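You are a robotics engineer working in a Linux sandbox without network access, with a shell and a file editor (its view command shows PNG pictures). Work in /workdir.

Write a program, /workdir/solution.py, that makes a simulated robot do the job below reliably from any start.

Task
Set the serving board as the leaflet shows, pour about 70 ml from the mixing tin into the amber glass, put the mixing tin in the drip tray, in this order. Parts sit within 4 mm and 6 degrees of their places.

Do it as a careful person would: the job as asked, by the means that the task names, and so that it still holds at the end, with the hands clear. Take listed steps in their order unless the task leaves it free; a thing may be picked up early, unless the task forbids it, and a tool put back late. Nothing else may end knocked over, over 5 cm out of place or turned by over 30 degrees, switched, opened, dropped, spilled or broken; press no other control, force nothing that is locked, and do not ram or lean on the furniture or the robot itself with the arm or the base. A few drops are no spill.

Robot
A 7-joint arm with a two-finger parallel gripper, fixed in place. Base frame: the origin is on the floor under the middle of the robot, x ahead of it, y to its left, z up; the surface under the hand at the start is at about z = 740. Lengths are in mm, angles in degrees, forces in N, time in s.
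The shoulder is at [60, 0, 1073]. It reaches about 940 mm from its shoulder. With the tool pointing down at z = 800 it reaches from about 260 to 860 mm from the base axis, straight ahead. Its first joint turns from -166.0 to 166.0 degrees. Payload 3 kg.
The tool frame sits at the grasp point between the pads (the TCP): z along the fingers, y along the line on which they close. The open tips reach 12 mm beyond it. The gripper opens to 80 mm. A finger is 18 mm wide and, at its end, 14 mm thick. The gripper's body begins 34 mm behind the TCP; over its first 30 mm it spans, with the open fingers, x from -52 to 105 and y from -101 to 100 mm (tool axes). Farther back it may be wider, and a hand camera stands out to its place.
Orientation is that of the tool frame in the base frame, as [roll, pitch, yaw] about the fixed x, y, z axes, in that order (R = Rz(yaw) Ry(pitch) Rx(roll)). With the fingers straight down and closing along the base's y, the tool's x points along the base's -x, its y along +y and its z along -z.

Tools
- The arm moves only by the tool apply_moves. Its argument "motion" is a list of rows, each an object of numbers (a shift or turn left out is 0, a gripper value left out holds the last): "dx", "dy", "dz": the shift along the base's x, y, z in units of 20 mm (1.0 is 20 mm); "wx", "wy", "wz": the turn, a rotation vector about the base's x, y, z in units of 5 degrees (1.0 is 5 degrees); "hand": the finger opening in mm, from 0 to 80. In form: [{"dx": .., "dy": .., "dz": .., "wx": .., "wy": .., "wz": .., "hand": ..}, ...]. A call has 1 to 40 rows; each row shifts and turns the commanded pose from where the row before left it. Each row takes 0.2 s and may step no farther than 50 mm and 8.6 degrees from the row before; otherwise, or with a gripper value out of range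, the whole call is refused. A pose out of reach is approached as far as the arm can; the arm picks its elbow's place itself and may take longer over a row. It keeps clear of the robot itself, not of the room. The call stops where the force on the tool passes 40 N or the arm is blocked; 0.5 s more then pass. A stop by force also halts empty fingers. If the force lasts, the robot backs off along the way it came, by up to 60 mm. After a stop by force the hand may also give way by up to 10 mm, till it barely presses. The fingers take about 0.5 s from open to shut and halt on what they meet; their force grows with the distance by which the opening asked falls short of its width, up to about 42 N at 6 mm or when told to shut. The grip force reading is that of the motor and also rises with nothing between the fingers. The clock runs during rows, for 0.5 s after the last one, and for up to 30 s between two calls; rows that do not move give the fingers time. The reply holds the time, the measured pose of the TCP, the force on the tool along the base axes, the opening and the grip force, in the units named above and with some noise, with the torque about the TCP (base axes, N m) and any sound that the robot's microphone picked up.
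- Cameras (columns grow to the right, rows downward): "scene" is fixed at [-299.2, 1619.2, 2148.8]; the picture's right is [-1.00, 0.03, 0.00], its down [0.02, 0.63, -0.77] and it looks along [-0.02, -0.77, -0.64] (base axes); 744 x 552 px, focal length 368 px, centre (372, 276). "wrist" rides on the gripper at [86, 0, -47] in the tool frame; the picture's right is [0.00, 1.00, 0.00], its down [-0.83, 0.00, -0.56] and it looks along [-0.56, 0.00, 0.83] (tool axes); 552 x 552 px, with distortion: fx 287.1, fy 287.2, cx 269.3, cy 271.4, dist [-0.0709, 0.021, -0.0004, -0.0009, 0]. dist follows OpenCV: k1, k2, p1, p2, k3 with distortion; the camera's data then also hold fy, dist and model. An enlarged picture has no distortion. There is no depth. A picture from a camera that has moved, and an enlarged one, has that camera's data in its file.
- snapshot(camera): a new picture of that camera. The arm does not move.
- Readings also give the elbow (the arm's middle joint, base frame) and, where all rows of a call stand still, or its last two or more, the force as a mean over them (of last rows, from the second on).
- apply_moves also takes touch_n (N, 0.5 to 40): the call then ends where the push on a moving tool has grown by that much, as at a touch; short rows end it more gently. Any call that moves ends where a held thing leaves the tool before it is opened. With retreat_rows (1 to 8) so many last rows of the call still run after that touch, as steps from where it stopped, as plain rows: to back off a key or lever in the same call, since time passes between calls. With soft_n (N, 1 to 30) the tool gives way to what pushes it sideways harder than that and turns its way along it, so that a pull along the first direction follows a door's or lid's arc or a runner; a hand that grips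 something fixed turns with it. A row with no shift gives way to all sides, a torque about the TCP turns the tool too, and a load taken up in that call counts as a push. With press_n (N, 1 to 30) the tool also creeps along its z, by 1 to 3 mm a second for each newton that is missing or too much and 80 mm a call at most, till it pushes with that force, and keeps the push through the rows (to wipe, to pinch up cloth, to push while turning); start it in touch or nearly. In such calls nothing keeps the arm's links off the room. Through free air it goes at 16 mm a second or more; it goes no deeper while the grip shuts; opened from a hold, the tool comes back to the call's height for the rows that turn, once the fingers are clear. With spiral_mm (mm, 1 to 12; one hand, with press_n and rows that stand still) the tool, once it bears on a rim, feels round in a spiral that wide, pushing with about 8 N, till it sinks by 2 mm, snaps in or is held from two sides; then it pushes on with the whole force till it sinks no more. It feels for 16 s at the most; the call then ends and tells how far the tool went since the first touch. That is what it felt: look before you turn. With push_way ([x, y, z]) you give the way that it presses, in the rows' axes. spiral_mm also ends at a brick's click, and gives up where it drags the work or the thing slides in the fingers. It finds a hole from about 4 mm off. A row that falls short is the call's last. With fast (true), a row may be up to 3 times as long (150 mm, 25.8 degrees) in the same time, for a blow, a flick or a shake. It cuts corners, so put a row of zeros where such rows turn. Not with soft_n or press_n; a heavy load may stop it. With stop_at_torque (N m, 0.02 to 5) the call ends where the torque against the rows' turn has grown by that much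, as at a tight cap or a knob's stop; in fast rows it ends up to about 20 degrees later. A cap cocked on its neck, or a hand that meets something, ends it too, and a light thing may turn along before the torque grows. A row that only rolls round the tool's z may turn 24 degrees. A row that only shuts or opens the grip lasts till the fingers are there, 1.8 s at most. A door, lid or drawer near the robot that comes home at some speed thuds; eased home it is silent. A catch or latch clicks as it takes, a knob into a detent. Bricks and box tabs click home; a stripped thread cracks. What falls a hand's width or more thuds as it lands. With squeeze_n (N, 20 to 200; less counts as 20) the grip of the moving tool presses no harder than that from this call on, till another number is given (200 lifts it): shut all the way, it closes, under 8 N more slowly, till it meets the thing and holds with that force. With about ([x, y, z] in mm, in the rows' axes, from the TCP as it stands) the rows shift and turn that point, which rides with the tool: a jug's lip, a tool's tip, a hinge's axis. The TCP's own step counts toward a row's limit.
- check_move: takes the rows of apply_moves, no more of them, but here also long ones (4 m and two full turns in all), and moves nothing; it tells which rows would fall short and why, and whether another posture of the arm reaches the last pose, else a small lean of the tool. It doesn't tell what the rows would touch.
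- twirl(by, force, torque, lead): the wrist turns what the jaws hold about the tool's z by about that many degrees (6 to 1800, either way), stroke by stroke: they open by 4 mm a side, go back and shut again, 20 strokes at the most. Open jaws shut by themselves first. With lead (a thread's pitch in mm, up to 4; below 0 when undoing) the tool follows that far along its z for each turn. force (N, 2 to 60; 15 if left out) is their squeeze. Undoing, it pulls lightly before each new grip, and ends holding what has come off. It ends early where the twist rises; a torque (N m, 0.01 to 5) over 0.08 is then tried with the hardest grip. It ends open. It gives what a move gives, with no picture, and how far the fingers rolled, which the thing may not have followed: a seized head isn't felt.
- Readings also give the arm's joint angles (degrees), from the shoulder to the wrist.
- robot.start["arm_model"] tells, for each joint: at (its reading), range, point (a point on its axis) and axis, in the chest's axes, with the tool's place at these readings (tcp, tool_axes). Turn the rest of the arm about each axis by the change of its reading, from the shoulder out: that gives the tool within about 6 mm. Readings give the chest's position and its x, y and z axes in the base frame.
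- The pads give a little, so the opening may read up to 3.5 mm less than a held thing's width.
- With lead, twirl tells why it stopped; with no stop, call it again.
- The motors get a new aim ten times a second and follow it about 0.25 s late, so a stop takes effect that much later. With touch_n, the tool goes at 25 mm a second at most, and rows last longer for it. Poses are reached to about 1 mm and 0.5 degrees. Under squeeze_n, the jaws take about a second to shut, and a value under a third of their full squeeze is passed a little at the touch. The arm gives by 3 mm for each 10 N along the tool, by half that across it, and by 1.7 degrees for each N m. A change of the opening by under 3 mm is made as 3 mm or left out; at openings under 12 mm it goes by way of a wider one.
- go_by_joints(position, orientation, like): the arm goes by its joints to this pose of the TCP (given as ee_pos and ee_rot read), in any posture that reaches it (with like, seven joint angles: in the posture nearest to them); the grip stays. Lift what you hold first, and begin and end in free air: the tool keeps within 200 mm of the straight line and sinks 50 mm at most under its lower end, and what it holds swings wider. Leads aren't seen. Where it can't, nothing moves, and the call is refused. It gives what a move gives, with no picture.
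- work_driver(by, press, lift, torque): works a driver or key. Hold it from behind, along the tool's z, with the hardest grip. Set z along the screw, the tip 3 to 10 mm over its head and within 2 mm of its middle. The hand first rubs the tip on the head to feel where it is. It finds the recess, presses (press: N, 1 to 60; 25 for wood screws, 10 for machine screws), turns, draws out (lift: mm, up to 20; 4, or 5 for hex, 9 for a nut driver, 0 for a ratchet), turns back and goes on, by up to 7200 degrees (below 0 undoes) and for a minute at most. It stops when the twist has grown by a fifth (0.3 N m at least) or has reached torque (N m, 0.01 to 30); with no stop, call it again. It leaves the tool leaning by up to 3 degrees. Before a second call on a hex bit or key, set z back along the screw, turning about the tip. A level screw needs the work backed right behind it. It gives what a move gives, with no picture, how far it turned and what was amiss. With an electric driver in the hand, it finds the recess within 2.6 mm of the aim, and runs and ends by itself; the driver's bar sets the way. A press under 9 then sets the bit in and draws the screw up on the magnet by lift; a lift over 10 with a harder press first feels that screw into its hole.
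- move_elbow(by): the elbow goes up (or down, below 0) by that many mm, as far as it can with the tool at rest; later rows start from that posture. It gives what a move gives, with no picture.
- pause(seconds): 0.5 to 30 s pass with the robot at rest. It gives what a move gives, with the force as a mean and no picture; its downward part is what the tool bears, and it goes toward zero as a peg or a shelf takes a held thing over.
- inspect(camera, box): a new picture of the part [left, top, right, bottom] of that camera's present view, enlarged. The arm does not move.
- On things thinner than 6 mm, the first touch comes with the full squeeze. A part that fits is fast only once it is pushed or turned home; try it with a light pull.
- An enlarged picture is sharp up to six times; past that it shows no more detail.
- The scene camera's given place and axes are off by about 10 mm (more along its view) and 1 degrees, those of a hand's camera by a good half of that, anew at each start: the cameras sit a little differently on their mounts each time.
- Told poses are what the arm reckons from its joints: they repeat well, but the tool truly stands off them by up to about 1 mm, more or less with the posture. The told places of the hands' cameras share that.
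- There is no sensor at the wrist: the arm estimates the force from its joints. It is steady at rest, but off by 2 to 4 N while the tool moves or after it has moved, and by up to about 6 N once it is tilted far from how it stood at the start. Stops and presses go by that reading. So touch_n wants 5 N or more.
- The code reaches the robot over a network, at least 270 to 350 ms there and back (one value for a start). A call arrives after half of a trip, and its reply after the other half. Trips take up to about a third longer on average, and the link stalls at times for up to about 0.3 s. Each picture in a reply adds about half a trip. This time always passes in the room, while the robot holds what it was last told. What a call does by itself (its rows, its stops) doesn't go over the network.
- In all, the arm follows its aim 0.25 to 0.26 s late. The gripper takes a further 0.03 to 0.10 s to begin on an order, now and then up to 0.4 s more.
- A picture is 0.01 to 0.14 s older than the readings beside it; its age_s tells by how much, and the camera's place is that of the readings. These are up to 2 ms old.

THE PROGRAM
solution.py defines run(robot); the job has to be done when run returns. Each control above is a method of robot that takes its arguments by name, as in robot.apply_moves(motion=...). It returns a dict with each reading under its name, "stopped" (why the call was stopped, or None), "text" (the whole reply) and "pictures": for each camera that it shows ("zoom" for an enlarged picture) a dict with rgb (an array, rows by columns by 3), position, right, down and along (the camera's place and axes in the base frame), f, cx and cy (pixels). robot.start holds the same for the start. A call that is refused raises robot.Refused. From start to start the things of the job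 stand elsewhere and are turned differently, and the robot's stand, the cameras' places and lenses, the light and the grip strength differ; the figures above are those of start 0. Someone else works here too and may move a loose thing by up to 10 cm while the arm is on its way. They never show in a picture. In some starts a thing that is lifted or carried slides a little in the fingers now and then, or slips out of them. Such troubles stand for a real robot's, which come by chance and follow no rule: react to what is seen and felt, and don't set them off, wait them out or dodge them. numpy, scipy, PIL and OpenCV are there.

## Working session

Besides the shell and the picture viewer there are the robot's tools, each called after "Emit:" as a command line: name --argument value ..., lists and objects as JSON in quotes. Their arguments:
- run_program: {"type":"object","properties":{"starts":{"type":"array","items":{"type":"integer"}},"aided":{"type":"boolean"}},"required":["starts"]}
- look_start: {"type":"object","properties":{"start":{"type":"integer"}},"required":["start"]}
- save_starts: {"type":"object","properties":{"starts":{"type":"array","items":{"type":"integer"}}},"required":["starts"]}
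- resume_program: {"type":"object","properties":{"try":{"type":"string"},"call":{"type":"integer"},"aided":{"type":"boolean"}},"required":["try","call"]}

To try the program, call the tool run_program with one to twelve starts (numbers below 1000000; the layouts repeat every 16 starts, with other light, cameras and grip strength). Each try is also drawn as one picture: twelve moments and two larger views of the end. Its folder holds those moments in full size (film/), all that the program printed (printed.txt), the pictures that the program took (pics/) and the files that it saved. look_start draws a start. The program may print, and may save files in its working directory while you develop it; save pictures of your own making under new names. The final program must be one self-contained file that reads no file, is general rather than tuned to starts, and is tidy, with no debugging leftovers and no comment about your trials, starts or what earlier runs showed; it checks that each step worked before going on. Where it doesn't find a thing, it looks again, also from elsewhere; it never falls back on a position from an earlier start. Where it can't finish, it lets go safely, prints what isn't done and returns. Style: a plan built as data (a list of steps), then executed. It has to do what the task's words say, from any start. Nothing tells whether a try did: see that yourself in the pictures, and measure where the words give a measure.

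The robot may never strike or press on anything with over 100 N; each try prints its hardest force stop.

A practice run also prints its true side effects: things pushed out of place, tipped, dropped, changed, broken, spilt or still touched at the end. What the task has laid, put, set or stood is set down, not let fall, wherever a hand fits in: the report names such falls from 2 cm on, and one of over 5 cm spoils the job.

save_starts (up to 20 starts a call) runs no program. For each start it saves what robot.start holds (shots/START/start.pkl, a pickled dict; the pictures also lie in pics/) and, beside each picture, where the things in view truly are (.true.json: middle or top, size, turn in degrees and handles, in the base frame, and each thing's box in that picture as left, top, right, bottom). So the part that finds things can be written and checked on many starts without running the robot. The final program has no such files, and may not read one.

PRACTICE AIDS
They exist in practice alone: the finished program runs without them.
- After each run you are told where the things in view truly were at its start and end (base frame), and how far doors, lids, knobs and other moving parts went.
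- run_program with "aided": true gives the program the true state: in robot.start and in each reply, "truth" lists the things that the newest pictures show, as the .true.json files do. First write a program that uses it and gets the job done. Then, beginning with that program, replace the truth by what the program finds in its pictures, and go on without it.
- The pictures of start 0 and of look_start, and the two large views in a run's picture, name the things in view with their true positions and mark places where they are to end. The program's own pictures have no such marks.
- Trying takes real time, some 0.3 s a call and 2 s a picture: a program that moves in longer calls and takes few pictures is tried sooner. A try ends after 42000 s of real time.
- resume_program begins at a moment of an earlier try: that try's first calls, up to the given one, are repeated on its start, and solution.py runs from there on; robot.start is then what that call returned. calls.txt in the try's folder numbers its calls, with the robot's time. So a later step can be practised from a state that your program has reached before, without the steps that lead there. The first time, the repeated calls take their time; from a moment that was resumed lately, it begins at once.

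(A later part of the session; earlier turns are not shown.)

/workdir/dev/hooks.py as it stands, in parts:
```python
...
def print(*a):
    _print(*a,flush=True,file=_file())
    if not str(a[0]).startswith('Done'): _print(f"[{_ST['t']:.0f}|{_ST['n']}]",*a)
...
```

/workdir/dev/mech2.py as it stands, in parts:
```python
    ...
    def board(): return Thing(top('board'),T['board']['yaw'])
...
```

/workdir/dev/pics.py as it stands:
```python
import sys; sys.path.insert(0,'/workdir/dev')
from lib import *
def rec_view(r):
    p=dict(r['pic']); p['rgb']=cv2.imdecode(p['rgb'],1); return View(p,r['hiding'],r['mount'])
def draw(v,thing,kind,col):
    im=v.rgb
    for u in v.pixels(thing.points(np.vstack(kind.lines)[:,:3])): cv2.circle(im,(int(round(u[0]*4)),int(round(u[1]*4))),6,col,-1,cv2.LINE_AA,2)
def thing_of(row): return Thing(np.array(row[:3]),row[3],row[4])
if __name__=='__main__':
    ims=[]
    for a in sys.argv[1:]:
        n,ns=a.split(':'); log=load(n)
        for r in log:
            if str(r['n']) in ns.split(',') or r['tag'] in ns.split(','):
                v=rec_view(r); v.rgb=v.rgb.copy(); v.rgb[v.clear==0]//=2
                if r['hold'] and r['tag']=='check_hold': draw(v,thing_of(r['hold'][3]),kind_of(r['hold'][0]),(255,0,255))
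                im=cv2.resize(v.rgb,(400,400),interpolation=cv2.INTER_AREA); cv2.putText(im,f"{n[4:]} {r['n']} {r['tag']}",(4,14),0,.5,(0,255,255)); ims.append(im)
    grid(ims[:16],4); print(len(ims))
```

Emit:
run_program --starts '[128,129,130,131,132,133,138,141]'

```text
start 128: the program ran to its end; ended at 1018 s after 555 calls; force stops 0; side effects: none; picture: runs/044_start128/film.png
truly, at the start (base frame, mm): serving board middle [634.0, 179.0, 752.0], turned -86.0 degrees; amber glass middle [755.0, 392.0, 810.0], turned -177.0 degrees; soda glass middle [752.0, 201.0, 810.0], turned -73.0 degrees; ice block middle [478.0, 461.0, 758.0], turned -104.0 degrees; ice block middle [463.0, 403.0, 758.0], turned -104.0 degrees; ice block middle [536.0, 447.0, 758.0], turned -104.0 degrees; ice block middle [522.0, 389.0, 758.0], turned -104.0 degrees; ice block middle [594.0, 433.0, 758.0], turned -104.0 degrees; ice block middle [580.0, 374.0, 758.0], turned -104.0 degrees; cone strainer middle [482.0, -72.0, 758.0], turned 8.0 degrees; garnish lime middle [449.0, 139.0, 752.0], turned 168.0 degrees; mixing tin middle [564.0, -85.0, 803.0], turned 4.0 degrees; serve drips top [797.0, 37.0, 744.0], turned 173.0 degrees
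truly, at the end (base frame, mm): serving board middle [634.0, 179.0, 752.0], turned -86.0 degrees; amber glass middle [645.0, 160.0, 822.0], turned -65.0 degrees; soda glass middle [639.0, 258.0, 822.0], turned -164.0 degrees; ice block middle [639.0, 257.0, 836.0], turned -84.0 degrees; ice block middle [639.0, 255.0, 778.0], turned -173.0 degrees; cone strainer middle [645.0, 160.0, 884.0], turned 149.0 degrees; garnish lime middle [651.0, 86.0, 764.0], turned 82.0 degrees; mixing tin middle [797.0, 38.0, 807.0], turned -20.0 degrees; serve drips top [797.0, 37.0, 744.0], turned 173.0 degrees; shipping label middle [728.0, -200.0, 815.0], turned -90.0 degrees; drip tray middle [797.0, 37.0, 746.0], turned 173.0 degrees; label feeder middle [761.0, -200.0, 777.0], turned -90.0 degrees; leaflet middle [973.0, 175.0, 873.0], turned -89.0 degrees; bitters box middle [595.0, -155.0, 756.0], turned -90.0 degrees; dried rosemary box middle [595.0, -232.0, 753.0], turned -90.0 degrees; strainer rest middle [472.0, -7.0, 760.0], turned -67.0 degrees
Done: the soda glass in the end recess.
Done: the amber glass in the middle recess.
Done: ice block 1 into the amber glass.
Done: a square stack of 1 in the amber glass.
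Done: ice block 2 into the amber glass.
Done: a square stack of 2 in the amber glass.
Done: ice block 3 into the amber glass.
Done: a square stack of 3 in the amber glass.
Done: ice block 1 into the soda glass.
Done: a square stack of 1 in the soda glass.
Done: ice block 2 into the soda glass.
Done: a square stack of 2 in the soda glass.
Done: ice block 3 into the soda glass.
Done: a square stack of 3 in the soda glass.
Trouble with the lime in the small recess: a move ended early (stopped in row 3: the held thing left the tool; the commanded pose is now the measured one).
Done: the lime in the small recess.
Done: the strainer on the amber glass.
Poured 74 ml.
Done: 70 ml in the amber glass.
Done: the mixing tin in the drip tray.

start 129: the program ran to its end; ended at 1043 s after 556 calls; force stops 0; side effects: none; picture: runs/044_start129/film.png
truly, at the start (base frame, mm): serving board middle [294.0, 494.0, 752.0], turned -44.0 degrees; amber glass middle [437.0, 513.0, 810.0], turned 166.0 degrees; soda glass middle [277.0, 720.0, 810.0], turned -124.0 degrees; ice block middle [21.0, 585.0, 758.0], turned -47.0 degrees; ice block middle [62.0, 541.0, 758.0], turned -47.0 degrees; ice block middle [65.0, 626.0, 758.0], turned -47.0 degrees; ice block middle [106.0, 582.0, 758.0], turned -47.0 degrees; ice block middle [109.0, 667.0, 758.0], turned -47.0 degrees; ice block middle [150.0, 623.0, 758.0], turned -47.0 degrees; cone strainer middle [409.0, 332.0, 762.0], turned 112.0 degrees; garnish lime middle [238.0, 346.0, 752.0], turned -57.0 degrees; mixing tin middle [161.0, 459.0, 803.0], turned -100.0 degrees; serve drips top [538.0, 378.0, 744.0], turned -46.0 degrees; strainer rest middle [346.0, 276.0, 760.0], turned -45.0 degrees
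truly, at the end (base frame, mm): serving board middle [294.0, 494.0, 752.0], turned -44.0 degrees; amber glass middle [314.0, 488.0, 822.0], turned 82.0 degrees; soda glass middle [243.0, 557.0, 822.0], turned 87.0 degrees; ice block middle [243.0, 556.0, 778.0], turned -45.0 degrees; ice block middle [243.0, 556.0, 807.0], turned -45.0 degrees; ice block middle [242.0, 557.0, 836.0], turned -45.0 degrees; cone strainer middle [315.0, 488.0, 884.0], turned 84.0 degrees; garnish lime middle [368.0, 436.0, 764.0], turned -146.0 degrees; mixing tin middle [536.0, 377.0, 807.0], turned -79.0 degrees; serve drips top [538.0, 378.0, 744.0], turned -46.0 degrees; rosemary tuft middle [534.0, 392.0, 757.0], turned 5.0 degrees; shipping label middle [656.0, 303.0, 815.0], turned -45.0 degrees; drip tray middle [538.0, 378.0, 746.0], turned -46.0 degrees; bitters box middle [530.0, 241.0, 756.0], turned -45.0 degrees; strainer rest middle [346.0, 276.0, 760.0], turned -45.0 degrees; label feeder middle [679.0, 326.0, 777.0], turned -45.0 degrees
Done: the soda glass in the end recess.
Done: the amber glass in the middle recess.
Done: ice block 1 into the amber glass.
Done: a square stack of 1 in the amber glass.
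Done: ice block 2 into the amber glass.
Done: a square stack of 2 in the amber glass.
Done: ice block 3 into the amber glass.
Done: a square stack of 3 in the amber glass.
Done: ice block 1 into the soda glass.
Done: a square stack of 1 in the soda glass.
Done: ice block 2 into the soda glass.
Done: a square stack of 2 in the soda glass.
Done: ice block 3 into the soda glass.
Done: a square stack of 3 in the soda glass.
Done: the lime in the small recess.
Done: the strainer on the amber glass.
Poured 72 ml.
Done: 70 ml in the amber glass.
Done: the mixing tin in the drip tray.

start 130: the program ran to its end; ended at 1577 s after 775 calls; force stops 0; side effects: none; picture: runs/044_start130/film.png
truly, at the start (base frame, mm): serving board middle [214.0, 568.0, 752.0], turned -45.0 degrees; amber glass middle [316.0, 664.0, 810.0], turned 50.0 degrees; soda glass middle [122.0, 471.0, 810.0], turned 77.0 degrees; ice block middle [-37.0, 683.0, 758.0], turned -38.0 degrees; ice block middle [11.0, 647.0, 758.0], turned -38.0 degrees; ice block middle [0.0, 731.0, 758.0], turned -38.0 degrees; ice block middle [47.0, 694.0, 758.0], turned -38.0 degrees; ice block middle [36.0, 778.0, 758.0], turned -38.0 degrees; ice block middle [84.0, 742.0, 758.0], turned -38.0 degrees; cone strainer middle [324.0, 411.0, 762.0], turned -140.0 degrees; garnish lime middle [403.0, 595.0, 752.0], turned 105.0 degrees; mixing tin middle [382.0, 341.0, 803.0], turned -48.0 degrees; serve drips top [430.0, 444.0, 744.0], turned 46.0 degrees
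truly, at the end (base frame, mm): serving board middle [214.0, 568.0, 752.0], turned -45.0 degrees; amber glass middle [234.0, 559.0, 822.0], turned -174.0 degrees; soda glass middle [165.0, 630.0, 822.0], turned 58.0 degrees; cone strainer middle [234.0, 559.0, 884.0], turned -150.0 degrees; garnish lime middle [286.0, 507.0, 764.0], turned -150.0 degrees; mixing tin middle [431.0, 444.0, 807.0], turned 143.0 degrees; serve drips top [430.0, 444.0, 744.0], turned 46.0 degrees; drip tray middle [430.0, 444.0, 746.0], turned 46.0 degrees; strainer rest middle [276.0, 347.0, 760.0], turned -45.0 degrees; shipping label middle [585.0, 374.0, 815.0], turned -45.0 degrees; bitters box middle [459.0, 311.0, 756.0], turned -45.0 degrees; whiskey stones box middle [382.0, 233.0, 753.0], turned -45.0 degrees; label feeder middle [609.0, 397.0, 777.0], turned -45.0 degrees; dried rosemary box middle [514.0, 257.0, 753.0], turned -45.0 degrees; cane sugar box middle [440.0, 175.0, 755.0], turned -45.0 degrees; leaflet middle [451.0, 801.0, 873.0], turned -40.0 degrees
Done: the soda glass in the end recess.
Done: the amber glass in the middle recess.
Done: ice block 1 into the amber glass.
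Done: a square stack of 1 in the amber glass.
Done: ice block 2 into the amber glass.
Done: a square stack of 2 in the amber glass.
Trouble with ice block 3 into the amber glass: a move ended early (stopped in row 6: the held thing left the tool; the commanded pose is now the measured one).
Trouble with ice block 3 into the amber glass: the ice block 0 has shifted.
Done: ice block 3 into the amber glass.
Trouble with a square stack of 3 in the amber glass: a move ended early (stopped in row 10: the held thing left the tool; the commanded pose is now the measured one).
Done: a square stack of 3 in the amber glass.
Done: ice block 1 into the soda glass.
Done: a square stack of 1 in the soda glass.
Trouble with ice block 2 into the soda glass: the ice block 2 is not where it was.
Done: ice block 2 into the soda glass.
Done: a square stack of 2 in the soda glass.
Done: ice block 3 into the soda glass.
Done: a square stack of 3 in the soda glass.
Done: the lime in the small recess.
Trouble with the strainer on the amber glass: a move ended early (stopped in row 3: the held thing left the tool; the commanded pose is now the measured one).
Trouble with the strainer on the amber glass: the strainer is not where it was.
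Done: the strainer on the amber glass.
Poured 70 ml.
Done: 70 ml in the amber glass.
Done: the mixing tin in the drip tray.

start 131: the program ran to its end; ended at 971 s after 540 calls; force stops 0; side effects: none; picture: runs/044_start131/film.png
truly, at the start (base frame, mm): serving board middle [349.0, 605.0, 752.0], turned -44.0 degrees; amber glass middle [336.0, 463.0, 810.0], turned -72.0 degrees; soda glass middle [300.0, 833.0, 810.0], turned -91.0 degrees; ice block middle [93.0, 694.0, 758.0], turned -39.0 degrees; ice block middle [140.0, 656.0, 758.0], turned -39.0 degrees; ice block middle [130.0, 741.0, 758.0], turned -39.0 degrees; ice block middle [177.0, 703.0, 758.0], turned -39.0 degrees; ice block middle [168.0, 787.0, 758.0], turned -39.0 degrees; ice block middle [215.0, 750.0, 758.0], turned -39.0 degrees; cone strainer middle [211.0, 588.0, 762.0], turned 72.0 degrees; garnish lime middle [542.0, 471.0, 752.0], turned -154.0 degrees; mixing tin middle [460.0, 785.0, 803.0], turned -14.0 degrees; serve drips top [565.0, 628.0, 744.0], turned -66.0 degrees
truly, at the end (base frame, mm): serving board middle [349.0, 605.0, 752.0], turned -44.0 degrees; amber glass middle [370.0, 598.0, 822.0], turned -160.0 degrees; soda glass middle [298.0, 666.0, 822.0], turned -153.0 degrees; ice block middle [298.0, 665.0, 807.0], turned -130.0 degrees; ice block middle [299.0, 665.0, 778.0], turned -39.0 degrees; ice block middle [297.0, 669.0, 836.0], turned 136.0 degrees; cone strainer middle [370.0, 599.0, 884.0], turned 133.0 degrees; garnish lime middle [423.0, 546.0, 764.0], turned 117.0 degrees; mixing tin middle [565.0, 628.0, 807.0], turned -18.0 degrees; serve drips top [565.0, 628.0, 744.0], turned -66.0 degrees; drip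 tray middle [565.0, 628.0, 746.0], turned -66.0 degrees; shipping label middle [727.0, 444.0, 815.0], turned -45.0 degrees; strainer rest middle [417.0, 417.0, 760.0], turned -45.0 degrees; bitters box middle [601.0, 382.0, 756.0], turned -45.0 degrees; label feeder middle [750.0, 468.0, 777.0], turned -45.0 degrees; whiskey stones box middle [523.0, 304.0, 753.0], turned -45.0 degrees
Done: the soda glass in the end recess.
Done: the amber glass in the middle recess.
Done: ice block 1 into the amber glass.
Done: a square stack of 1 in the amber glass.
Done: ice block 2 into the amber glass.
Done: a square stack of 2 in the amber glass.
Done: ice block 3 into the amber glass.
Done: a square stack of 3 in the amber glass.
Done: ice block 1 into the soda glass.
Done: a square stack of 1 in the soda glass.
Done: ice block 2 into the soda glass.
Done: a square stack of 2 in the soda glass.
Done: ice block 3 into the soda glass.
Done: a square stack of 3 in the soda glass.
Done: the lime in the small recess.
Done: the strainer on the amber glass.
Poured 69 ml.
Done: 70 ml in the amber glass.
Done: the mixing tin in the drip tray.

start 132: the program ran to its end; ended at 800 s after 451 calls; force stops 0; side effects: none; picture: runs/044_start132/film.png
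truly, at the start (base frame, mm): serving board middle [297.0, 540.0, 752.0], turned -45.0 degrees; amber glass middle [463.0, 549.0, 810.0], turned -3.0 degrees; soda glass middle [395.0, 636.0, 810.0], turned -95.0 degrees; ice block middle [78.0, 663.0, 758.0], turned -44.0 degrees; ice block middle [121.0, 621.0, 758.0], turned -44.0 degrees; ice block middle [119.0, 706.0, 758.0], turned -44.0 degrees; ice block middle [162.0, 665.0, 758.0], turned -44.0 degrees; ice block middle [161.0, 749.0, 758.0], turned -44.0 degrees; ice block middle [204.0, 708.0, 758.0], turned -44.0 degrees; cone strainer middle [521.0, 467.0, 762.0], turned 103.0 degrees; garnish lime middle [274.0, 368.0, 752.0], turned -37.0 degrees; mixing tin middle [216.0, 442.0, 803.0], turned 130.0 degrees; serve drips top [587.0, 433.0, 744.0], turned 144.0 degrees
truly, at the end (base frame, mm): serving board middle [297.0, 540.0, 752.0], turned -45.0 degrees; amber glass middle [318.0, 531.0, 822.0], turned -107.0 degrees; soda glass middle [248.0, 604.0, 822.0], turned -178.0 degrees; ice block middle [247.0, 604.0, 836.0], turned -45.0 degrees; cone strainer middle [318.0, 532.0, 884.0], turned 92.0 degrees; garnish lime middle [370.0, 480.0, 764.0], turned -142.0 degrees; mixing tin middle [585.0, 433.0, 807.0], turned 44.0 degrees; serve drips top [587.0, 433.0, 744.0], turned 144.0 degrees; shipping label middle [692.0, 338.0, 815.0], turned -45.0 degrees; label feeder middle [715.0, 361.0, 777.0], turned -45.0 degrees; drip tray middle [587.0, 433.0, 746.0], turned 144.0 degrees; bitters box middle [566.0, 276.0, 756.0], turned -45.0 degrees; dried rosemary box middle [620.0, 221.0, 753.0], turned -45.0 degrees; whiskey stones box middle [488.0, 198.0, 753.0], turned -45.0 degrees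; strainer rest middle [382.0, 311.0, 760.0], turned -45.0 degrees; cane sugar box middle [547.0, 139.0, 755.0], turned -45.0 degrees
Done: the soda glass in the end recess.
Trouble with the amber glass in the middle recess: a move ended early (stopped in row 3: the held thing left the tool; the commanded pose is now the measured one).
Done: the amber glass in the middle recess.
Done: ice block 1 into the amber glass.
Done: a square stack of 1 in the amber glass.
Done: ice block 2 into the amber glass.
Done: a square stack of 2 in the amber glass.
Done: ice block 3 into the amber glass.
Done: a square stack of 3 in the amber glass.
Done: ice block 1 into the soda glass.
Done: a square stack of 1 in the soda glass.
Done: ice block 2 into the soda glass.
Done: a square stack of 2 in the soda glass.
Done: ice block 3 into the soda glass.
Done: a square stack of 3 in the soda glass.
Trouble with the lime in the small recess: the lime is not where it was.
Done: the lime in the small recess.
Done: the strainer on the amber glass.
Poured 71 ml.
Done: 70 ml in the amber glass.
Done: the mixing tin in the drip tray.

start 133: the program ran to its end; ended at 1133 s after 555 calls; force stops 0; side effects: none; picture: runs/044_start133/film.png
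truly, at the start (base frame, mm): serving board middle [263.0, 641.0, 752.0], turned -42.0 degrees; amber glass middle [361.0, 737.0, 810.0], turned 19.0 degrees; soda glass middle [181.0, 568.0, 810.0], turned 33.0 degrees; ice block middle [21.0, 766.0, 758.0], turned -51.0 degrees; ice block middle [59.0, 719.0, 758.0], turned -51.0 degrees; ice block middle [68.0, 803.0, 758.0], turned -51.0 degrees; ice block middle [106.0, 757.0, 758.0], turned -51.0 degrees; ice block middle [115.0, 841.0, 758.0], turned -51.0 degrees; ice block middle [152.0, 794.0, 758.0], turned -51.0 degrees; cone strainer middle [449.0, 425.0, 762.0], turned -78.0 degrees; garnish lime middle [257.0, 479.0, 752.0], turned -52.0 degrees; mixing tin middle [440.0, 550.0, 803.0], turned 73.0 degrees; serve drips top [519.0, 648.0, 744.0], turned -45.0 degrees
truly, at the end (base frame, mm): serving board middle [263.0, 641.0, 752.0], turned -42.0 degrees; amber glass middle [285.0, 635.0, 822.0], turned 138.0 degrees; soda glass middle [211.0, 702.0, 822.0], turned 126.0 degrees; ice block middle [212.0, 702.0, 778.0], turned -42.0 degrees; ice block middle [212.0, 702.0, 807.0], turned 51.0 degrees; ice block middle [211.0, 701.0, 836.0], turned -43.0 degrees; cone strainer middle [285.0, 635.0, 884.0], turned -76.0 degrees; garnish lime middle [339.0, 585.0, 764.0], turned -140.0 degrees; mixing tin middle [519.0, 649.0, 807.0], turned -98.0 degrees; serve drips top [519.0, 648.0, 744.0], turned -45.0 degrees; rosemary tuft middle [519.0, 632.0, 761.0], turned 59.0 degrees; drip tray middle [519.0, 648.0, 746.0], turned -45.0 degrees; shipping label middle [656.0, 444.0, 815.0], turned -45.0 degrees; label feeder middle [679.0, 468.0, 777.0], turned -45.0 degrees; bitters box middle [530.0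, 382.0, 756.0], turned -45.0 degrees; strainer rest middle [346.0, 417.0, 760.0], turned -45.0 degrees
Done: the soda glass in the end recess.
Done: the amber glass in the middle recess.
Done: ice block 1 into the amber glass.
Done: a square stack of 1 in the amber glass.
Trouble with ice block 2 into the amber glass: the ice block 3 has shifted.
Trouble with ice block 2 into the amber glass: the ice block 3 has shifted.
Trouble with ice block 2 into the amber glass: the ice block 3 has shifted.
Done: ice block 2 into the amber glass.
Done: a square stack of 2 in the amber glass.
Done: ice block 3 into the amber glass.
Done: a square stack of 3 in the amber glass.
Done: ice block 1 into the soda glass.
Done: a square stack of 1 in the soda glass.
Done: ice block 2 into the soda glass.
Done: a square stack of 2 in the soda glass.
Trouble with ice block 3 into the soda glass: a move ended early (stopped in row 10: the held thing left the tool; the commanded pose is now the measured one).
Trouble with ice block 3 into the soda glass: the ice block 2 has shifted.
Trouble with ice block 3 into the soda glass: the ice block 2 is not where it was.
Done: ice block 3 into the soda glass.
Done: a square stack of 3 in the soda glass.
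Done: the lime in the small recess.
Done: the strainer on the amber glass.
Poured 70 ml.
Done: 70 ml in the amber glass.
Done: the mixing tin in the drip tray.

start 138: the program ran to its end; ended at 780 s after 434 calls; force stops 0; side effects: none; picture: runs/044_start138/film.png
truly, at the start (base frame, mm): serving board middle [397.0, 463.0, 752.0], turned 54.0 degrees; amber glass middle [217.0, 357.0, 810.0], turned 171.0 degrees; soda glass middle [312.0, 750.0, 810.0], turned -113.0 degrees; ice block middle [103.0, 523.0, 758.0], turned -44.0 degrees; ice block middle [146.0, 481.0, 758.0], turned -44.0 degrees; ice block middle [145.0, 566.0, 758.0], turned -44.0 degrees; ice block middle [188.0, 525.0, 758.0], turned -44.0 degrees; ice block middle [186.0, 610.0, 758.0], turned -44.0 degrees; ice block middle [229.0, 568.0, 758.0], turned -44.0 degrees; cone strainer middle [592.0, 338.0, 766.0], turned -72.0 degrees; garnish lime middle [544.0, 213.0, 752.0], turned -96.0 degrees; mixing tin middle [458.0, 314.0, 803.0], turned -51.0 degrees; serve drips top [599.0, 355.0, 744.0], turned -18.0 degrees
truly, at the end (base frame, mm): serving board middle [397.0, 463.0, 752.0], turned 54.0 degrees; amber glass middle [400.0, 485.0, 822.0], turned 169.0 degrees; soda glass middle [341.0, 404.0, 822.0], turned 121.0 degrees; ice block middle [341.0, 404.0, 778.0], turned -36.0 degrees; ice block middle [342.0, 407.0, 807.0], turned -125.0 degrees; ice block middle [341.0, 406.0, 836.0], turned -36.0 degrees; cone strainer middle [400.0, 485.0, 884.0], turned 147.0 degrees; garnish lime middle [444.0, 545.0, 764.0], turned 168.0 degrees; mixing tin middle [598.0, 356.0, 807.0], turned 74.0 degrees; serve drips top [599.0, 355.0, 744.0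], turned -18.0 degrees; drip tray middle [599.0, 355.0, 746.0], turned -18.0 degrees; leaflet middle [618.0, 644.0, 873.0], turned -50.0 degrees; shipping label middle [727.0, 232.0, 815.0], turned -45.0 degrees; label feeder middle [750.0, 256.0, 777.0], turned -45.0 degrees; bitters box middle [601.0, 170.0, 756.0], turned -45.0 degrees; strainer rest middle [417.0, 205.0, 760.0], turned -45.0 degrees
Done: the soda glass in the end recess.
Done: the amber glass in the middle recess.
Done: ice block 1 into the amber glass.
Done: a square stack of 1 in the amber glass.
Done: ice block 2 into the amber glass.
Done: a square stack of 2 in the amber glass.
Done: ice block 3 into the amber glass.
Done: a square stack of 3 in the amber glass.
Done: ice block 1 into the soda glass.
Done: a square stack of 1 in the soda glass.
Done: ice block 2 into the soda glass.
Done: a square stack of 2 in the soda glass.
Done: ice block 3 into the soda glass.
Done: a square stack of 3 in the soda glass.
Done: the lime in the small recess.
Done: the strainer on the amber glass.
Poured 73 ml.
Done: 70 ml in the amber glass.
Done: the mixing tin in the drip tray.

start 141: the program ran to its end; ended at 1333 s after 684 calls; force stops 0; side effects: none; picture: runs/044_start141/film.png
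truly, at the start (base frame, mm): serving board middle [333.0, 556.0, 752.0], turned -40.0 degrees; amber glass middle [453.0, 641.0, 810.0], turned -117.0 degrees; soda glass middle [329.0, 804.0, 810.0], turned 54.0 degrees; ice block middle [55.0, 640.0, 758.0], turned -43.0 degrees; ice block middle [99.0, 599.0, 758.0], turned -43.0 degrees; ice block middle [96.0, 684.0, 758.0], turned -43.0 degrees; ice block middle [140.0, 643.0, 758.0], turned -43.0 degrees; ice block middle [137.0, 728.0, 758.0], turned -43.0 degrees; ice block middle [181.0, 687.0, 758.0], turned -43.0 degrees; cone strainer middle [460.0, 276.0, 762.0], turned 34.0 degrees; garnish lime middle [227.0, 493.0, 752.0], turned -39.0 degrees; mixing tin middle [475.0, 400.0, 803.0], turned -5.0 degrees; serve drips top [592.0, 469.0, 744.0], turned 155.0 degrees
truly, at the end (base frame, mm): serving board middle [333.0, 556.0, 752.0], turned -40.0 degrees; amber glass middle [355.0, 551.0, 822.0], turned 11.0 degrees; soda glass middle [278.0, 615.0, 822.0], turned 166.0 degrees; ice block middle [278.0, 616.0, 836.0], turned -41.0 degrees; cone strainer middle [355.0, 551.0, 884.0], turned 54.0 degrees; garnish lime middle [411.0, 504.0, 764.0], turned 41.0 degrees; mixing tin middle [592.0, 470.0, 807.0], turned -89.0 degrees; serve drips top [592.0, 469.0, 744.0], turned 155.0 degrees; shipping label middle [691.0, 338.0, 815.0], turned -45.0 degrees; label feeder middle [715.0, 362.0, 777.0], turned -45.0 degrees; drip tray middle [592.0, 469.0, 746.0], turned 155.0 degrees; bitters box middle [566.0, 276.0, 756.0], turned -45.0 degrees; dried rosemary box middle [620.0, 222.0, 753.0], turned -45.0 degrees; whiskey stones box middle [488.0, 198.0, 753.0], turned -45.0 degrees; strainer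 rest middle [382.0, 311.0, 760.0], turned -45.0 degrees; cane sugar box middle [547.0, 140.0, 755.0], turned -45.0 degrees
Done: the soda glass in the end recess.
Done: the amber glass in the middle recess.
Done: ice block 1 into the amber glass.
Done: a square stack of 1 in the amber glass.
Done: ice block 2 into the amber glass.
Done: a square stack of 2 in the amber glass.
Done: ice block 3 into the amber glass.
Done: a square stack of 3 in the amber glass.
Done: ice block 1 into the soda glass.
Done: a square stack of 1 in the soda glass.
Done: ice block 2 into the soda glass.
Done: a square stack of 2 in the soda glass.
Done: ice block 3 into the soda glass.
Done: a square stack of 3 in the soda glass.
Done: the lime in the small recess.
Done: the strainer on the amber glass.
Poured 71 ml.
Done: 70 ml in the amber glass.
Done: the mixing tin in the drip tray.
```

```bash
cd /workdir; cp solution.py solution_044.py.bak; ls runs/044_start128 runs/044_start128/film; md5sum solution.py
```

```text
runs/044_start128:
calls.txt
film
film.png
pics
printed.txt
solution.py

runs/044_start128/film:
00_0s.png
01_38s.png
02_90s.png
03_132s.png
04_187s.png
05_261s.png
06_326s.png
07_449s.png
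08_623s.png
09_772s.png
10_902s.png
11_1018s.png
d971e1a7e5009fe7a57dcbe902e4e93f  solution.py
```

View /workdir/runs/044_start130/film.png

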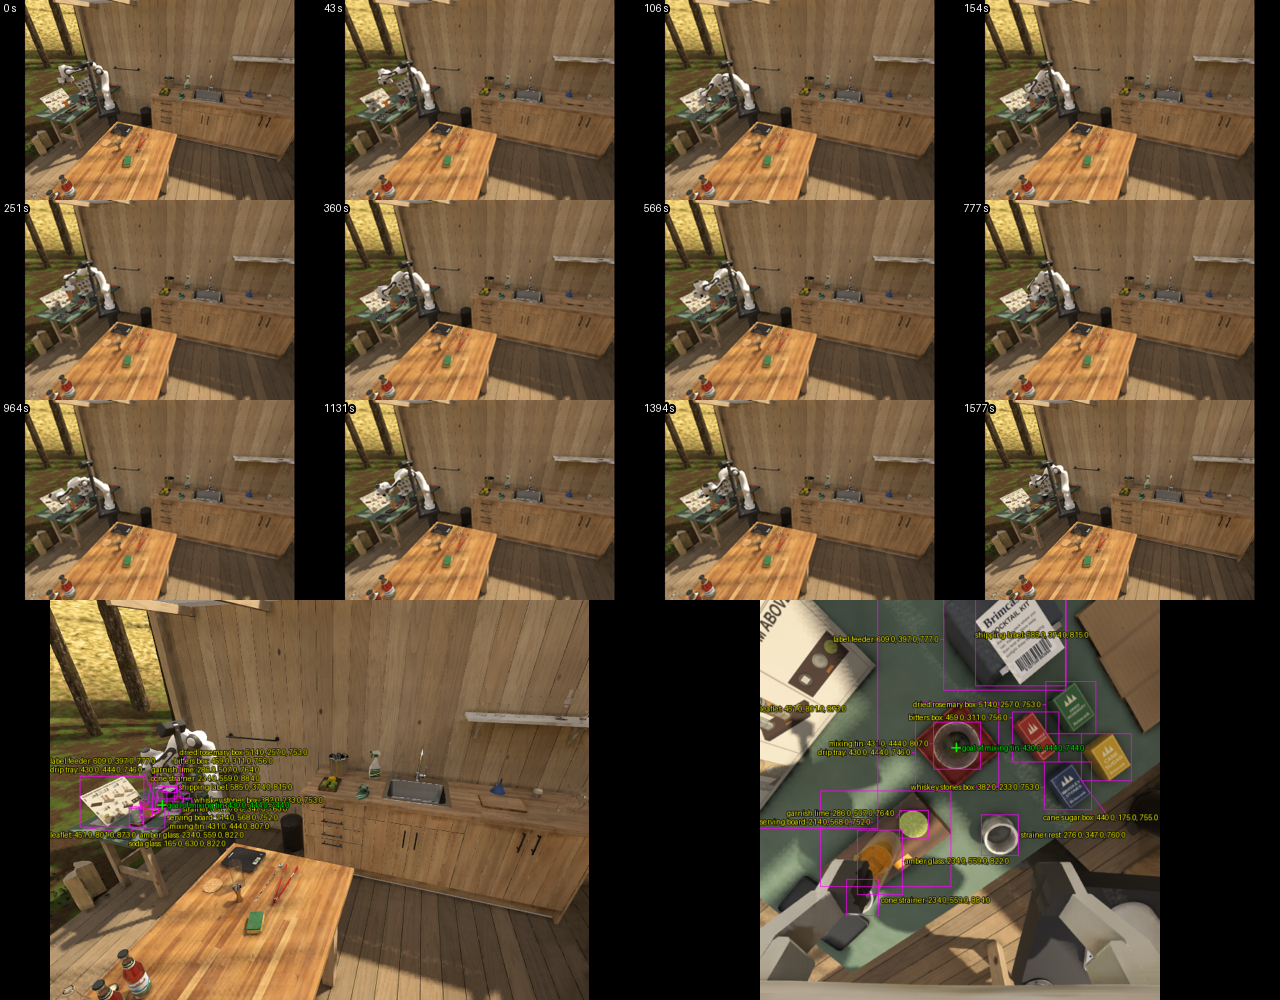

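```bash
cd /workdir/dev; cat > goals.py <<'E'
import numpy as np
def show(n, board, amber, soda, lime, strainer, tin, tray, ice):
    b=np.array(board[:2]); a=np.radians(board[2]); R=np.array([[np.cos(a),-np.sin(a)],[np.sin(a),np.cos(a)]])
    g=lambda p: b+R@np.array(p)
    d=lambda p,q: round(float(np.hypot(*(np.array(p[:2])-q))),1)
    print(n,'amber',d(amber,g((20,10))),'soda',d(soda,g((-80,10))),'lime',d(lime,g((93,10))),'strainer',d(strainer,g((20,10))),'tin',d(tin,np.array(tray)),
      'ice',[(d(i,g((-80,10))),d(i,np.array(soda)),int((i[2]-board[2]+45)%90-45)) for i in ice])
E
cat > g044.py <<'E'
from goals import show
show(128,(634,179,-86),(645,160),(639,258),(651,86),(645,160),(797,38),(797,37),[(639,257,-84),(639,255,-173)])
show(129,(294,494,-44),(314,488),(243,557),(368,436),(315,488),(536,377),(538,378),[(243,556,-45),(243,556,-45),(242,557,-45)])
show(130,(214,568,-45),(234,559),(165,630),(286,507),(234,559),(431,444),(430,444),[])
show(131,(349,605,-44),(370,598),(298,666),(423,546),(370,599),(565,628),(565,628),[(298,665,-130),(299,665,-39),(297,669,136)])
show(132,(297,540,-45),(318,531),(248,604),(370,480),(318,532),(585,433),(587,433),[(247,604,-45)])
show(133,(263,641,-42),(285,635),(211,702),(339,585),(285,635),(519,649),(519,648),[(212,702,-42),(212,702,51),(211,701,-43)])
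show(138,(397,463,54),(400,485),(341,404),(444,545),(400,485),(598,356),(599,355),[(341,404,-36),(342,407,-125),(341,406,-36)])
show(141,(333,556,-40),(355,551),(278,615),(411,504),(355,551),(592,470),(592,469),[(278,616,-41)])
E
python g044.py; cat sheet.py; cat clean.py | head -50; ls ../runs/044_start130/pics | tail -30
```

```text
128 amber 0.4 soda 1.6 lime 1.1 strainer 0.4 tin 1.0 ice [(2.6, 1.0, 2), (4.5, 3.0, 3)]
129 amber 1.5 soda 0.5 lime 0.6 strainer 0.8 tin 2.2 ice [(0.9, 1.0, -1), (0.9, 1.0, -1), (1.4, 1.0, -1)]
130 amber 2.3 soda 1.7 lime 2.5 strainer 2.3 tin 1.0 ice []
131 amber 0.4 soda 1.8 lime 1.6 strainer 0.8 tin 0.0 ice [(2.8, 1.0, 4), (2.8, 1.4, 5), (1.9, 3.2, 0)]
132 amber 1.9 soda 0.6 lime 1.3 strainer 1.0 tin 2.0 ice [(0.6, 1.0, 0)]
133 amber 0.4 soda 0.8 lime 1.2 strainer 0.4 tin 1.0 ice [(1.8, 1.0, 0), (1.8, 1.0, 3), (1.2, 1.0, -1)]
138 amber 0.7 soda 0.9 lime 1.0 strainer 0.7 tin 1.4 ice [(0.9, 0.0, 0), (2.8, 3.2, 1), (2.0, 2.0, 0)]
141 amber 0.3 soda 0.2 lime 0.4 strainer 0.3 tin 1.0 ice [(0.9, 1.0, -1)]
import sys,glob; from data import *
import cv2,numpy as np
from PIL import Image
ims=[]
for a in sys.argv[1:]:
    n,ns=a.split(':'); lo,hi=map(int,ns.split('-'))
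    for f in sorted(glob.glob(f'/workdir/runs/{n}/pics/*.png'),key=lambda f:int(f.split('/')[-1].split('_')[0])):
        k=int(f.split('/')[-1].split('_')[0])
        if lo<=k<=hi and 'scene' not in f:
            im=cv2.resize(np.array(Image.open(f).convert('RGB')),(280,280),interpolation=cv2.INTER_AREA); cv2.putText(im,f'{n[4:]} {k}',(4,14),0,.5,(0,255,255)); ims.append(im)
grid(ims[:25],5); print(len(ims))
"""Views from a clean run's pics/ (hand pose is derived from the camera's told place)."""
from pics import *
import json
from replay import FakeRobot
def pic_of(n,k):
    f=[f for f in glob.glob(f'/workdir/runs/{n}/pics/{k:03d}_*.png') if 'scene' not in f][0]
    p=json.load(open(f[:-3]+'json')); p['rgb']=np.array(Image.open(f).convert('RGB')); return p
def calls(n,kind): return sorted(int(f.split('/')[-1].split('_')[0]) for f in glob.glob(f'/workdir/runs/{n}/pics/*_{kind}.png'))
def view(n,k,mount=np.zeros(6),cast=(0.,0.),opening=80.):
    p=pic_of(n,k); hid=[]
    if 'dist' in p:
        A=np.array([p['right'],p['down'],p['along']]).T@CAMERA_AXES.T; pt=np.array(p['position'])-A@CAMERA_AT
        hid=[pt+b@A.T for b in hand_bodies(opening)]
    return View(p,hid,mount,cast)
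def setup(n):
    f=f'/workdir/dev/cache/{n}.clean'
    if not os.path.exists(f):
        z=calls(n,'zoom')[0]; ks=[k for k in calls(n,'wrist') if 0<k<z and abs(pic_of(n,k)['position'][2]-1200)<3]
        V=[view(n,k) for k in ks]; m=fit_mount(V)
        for v in V: v.remount(m)
        mid=np.mean([v.eye for v in V],0); b=find_board(V,table_points(mid,330.)); c=colour_cast(V,table_points(b.top,300.))
        pickle.dump((m,c,b.row),open(f,'wb'))
    m,c,b=pickle.load(open(f,'rb')); return m,c,thing_of(b)
782_zoom.json
782_zoom.png
789_zoom.json
789_zoom.png
800_wrist.json
800_wrist.png
802_zoom.json
802_zoom.png
804_zoom.json
804_zoom.png
812_zoom.json
812_zoom.png
814_zoom.json
814_zoom.png
815_zoom.json
815_zoom.png
819_zoom.json
819_zoom.png
824_zoom.json
824_zoom.png
825_zoom.json
825_zoom.png
827_wrist.json
827_wrist.png
829_zoom.json
829_zoom.png
835_zoom.json
835_zoom.png
836_zoom.json
836_zoom.png
```

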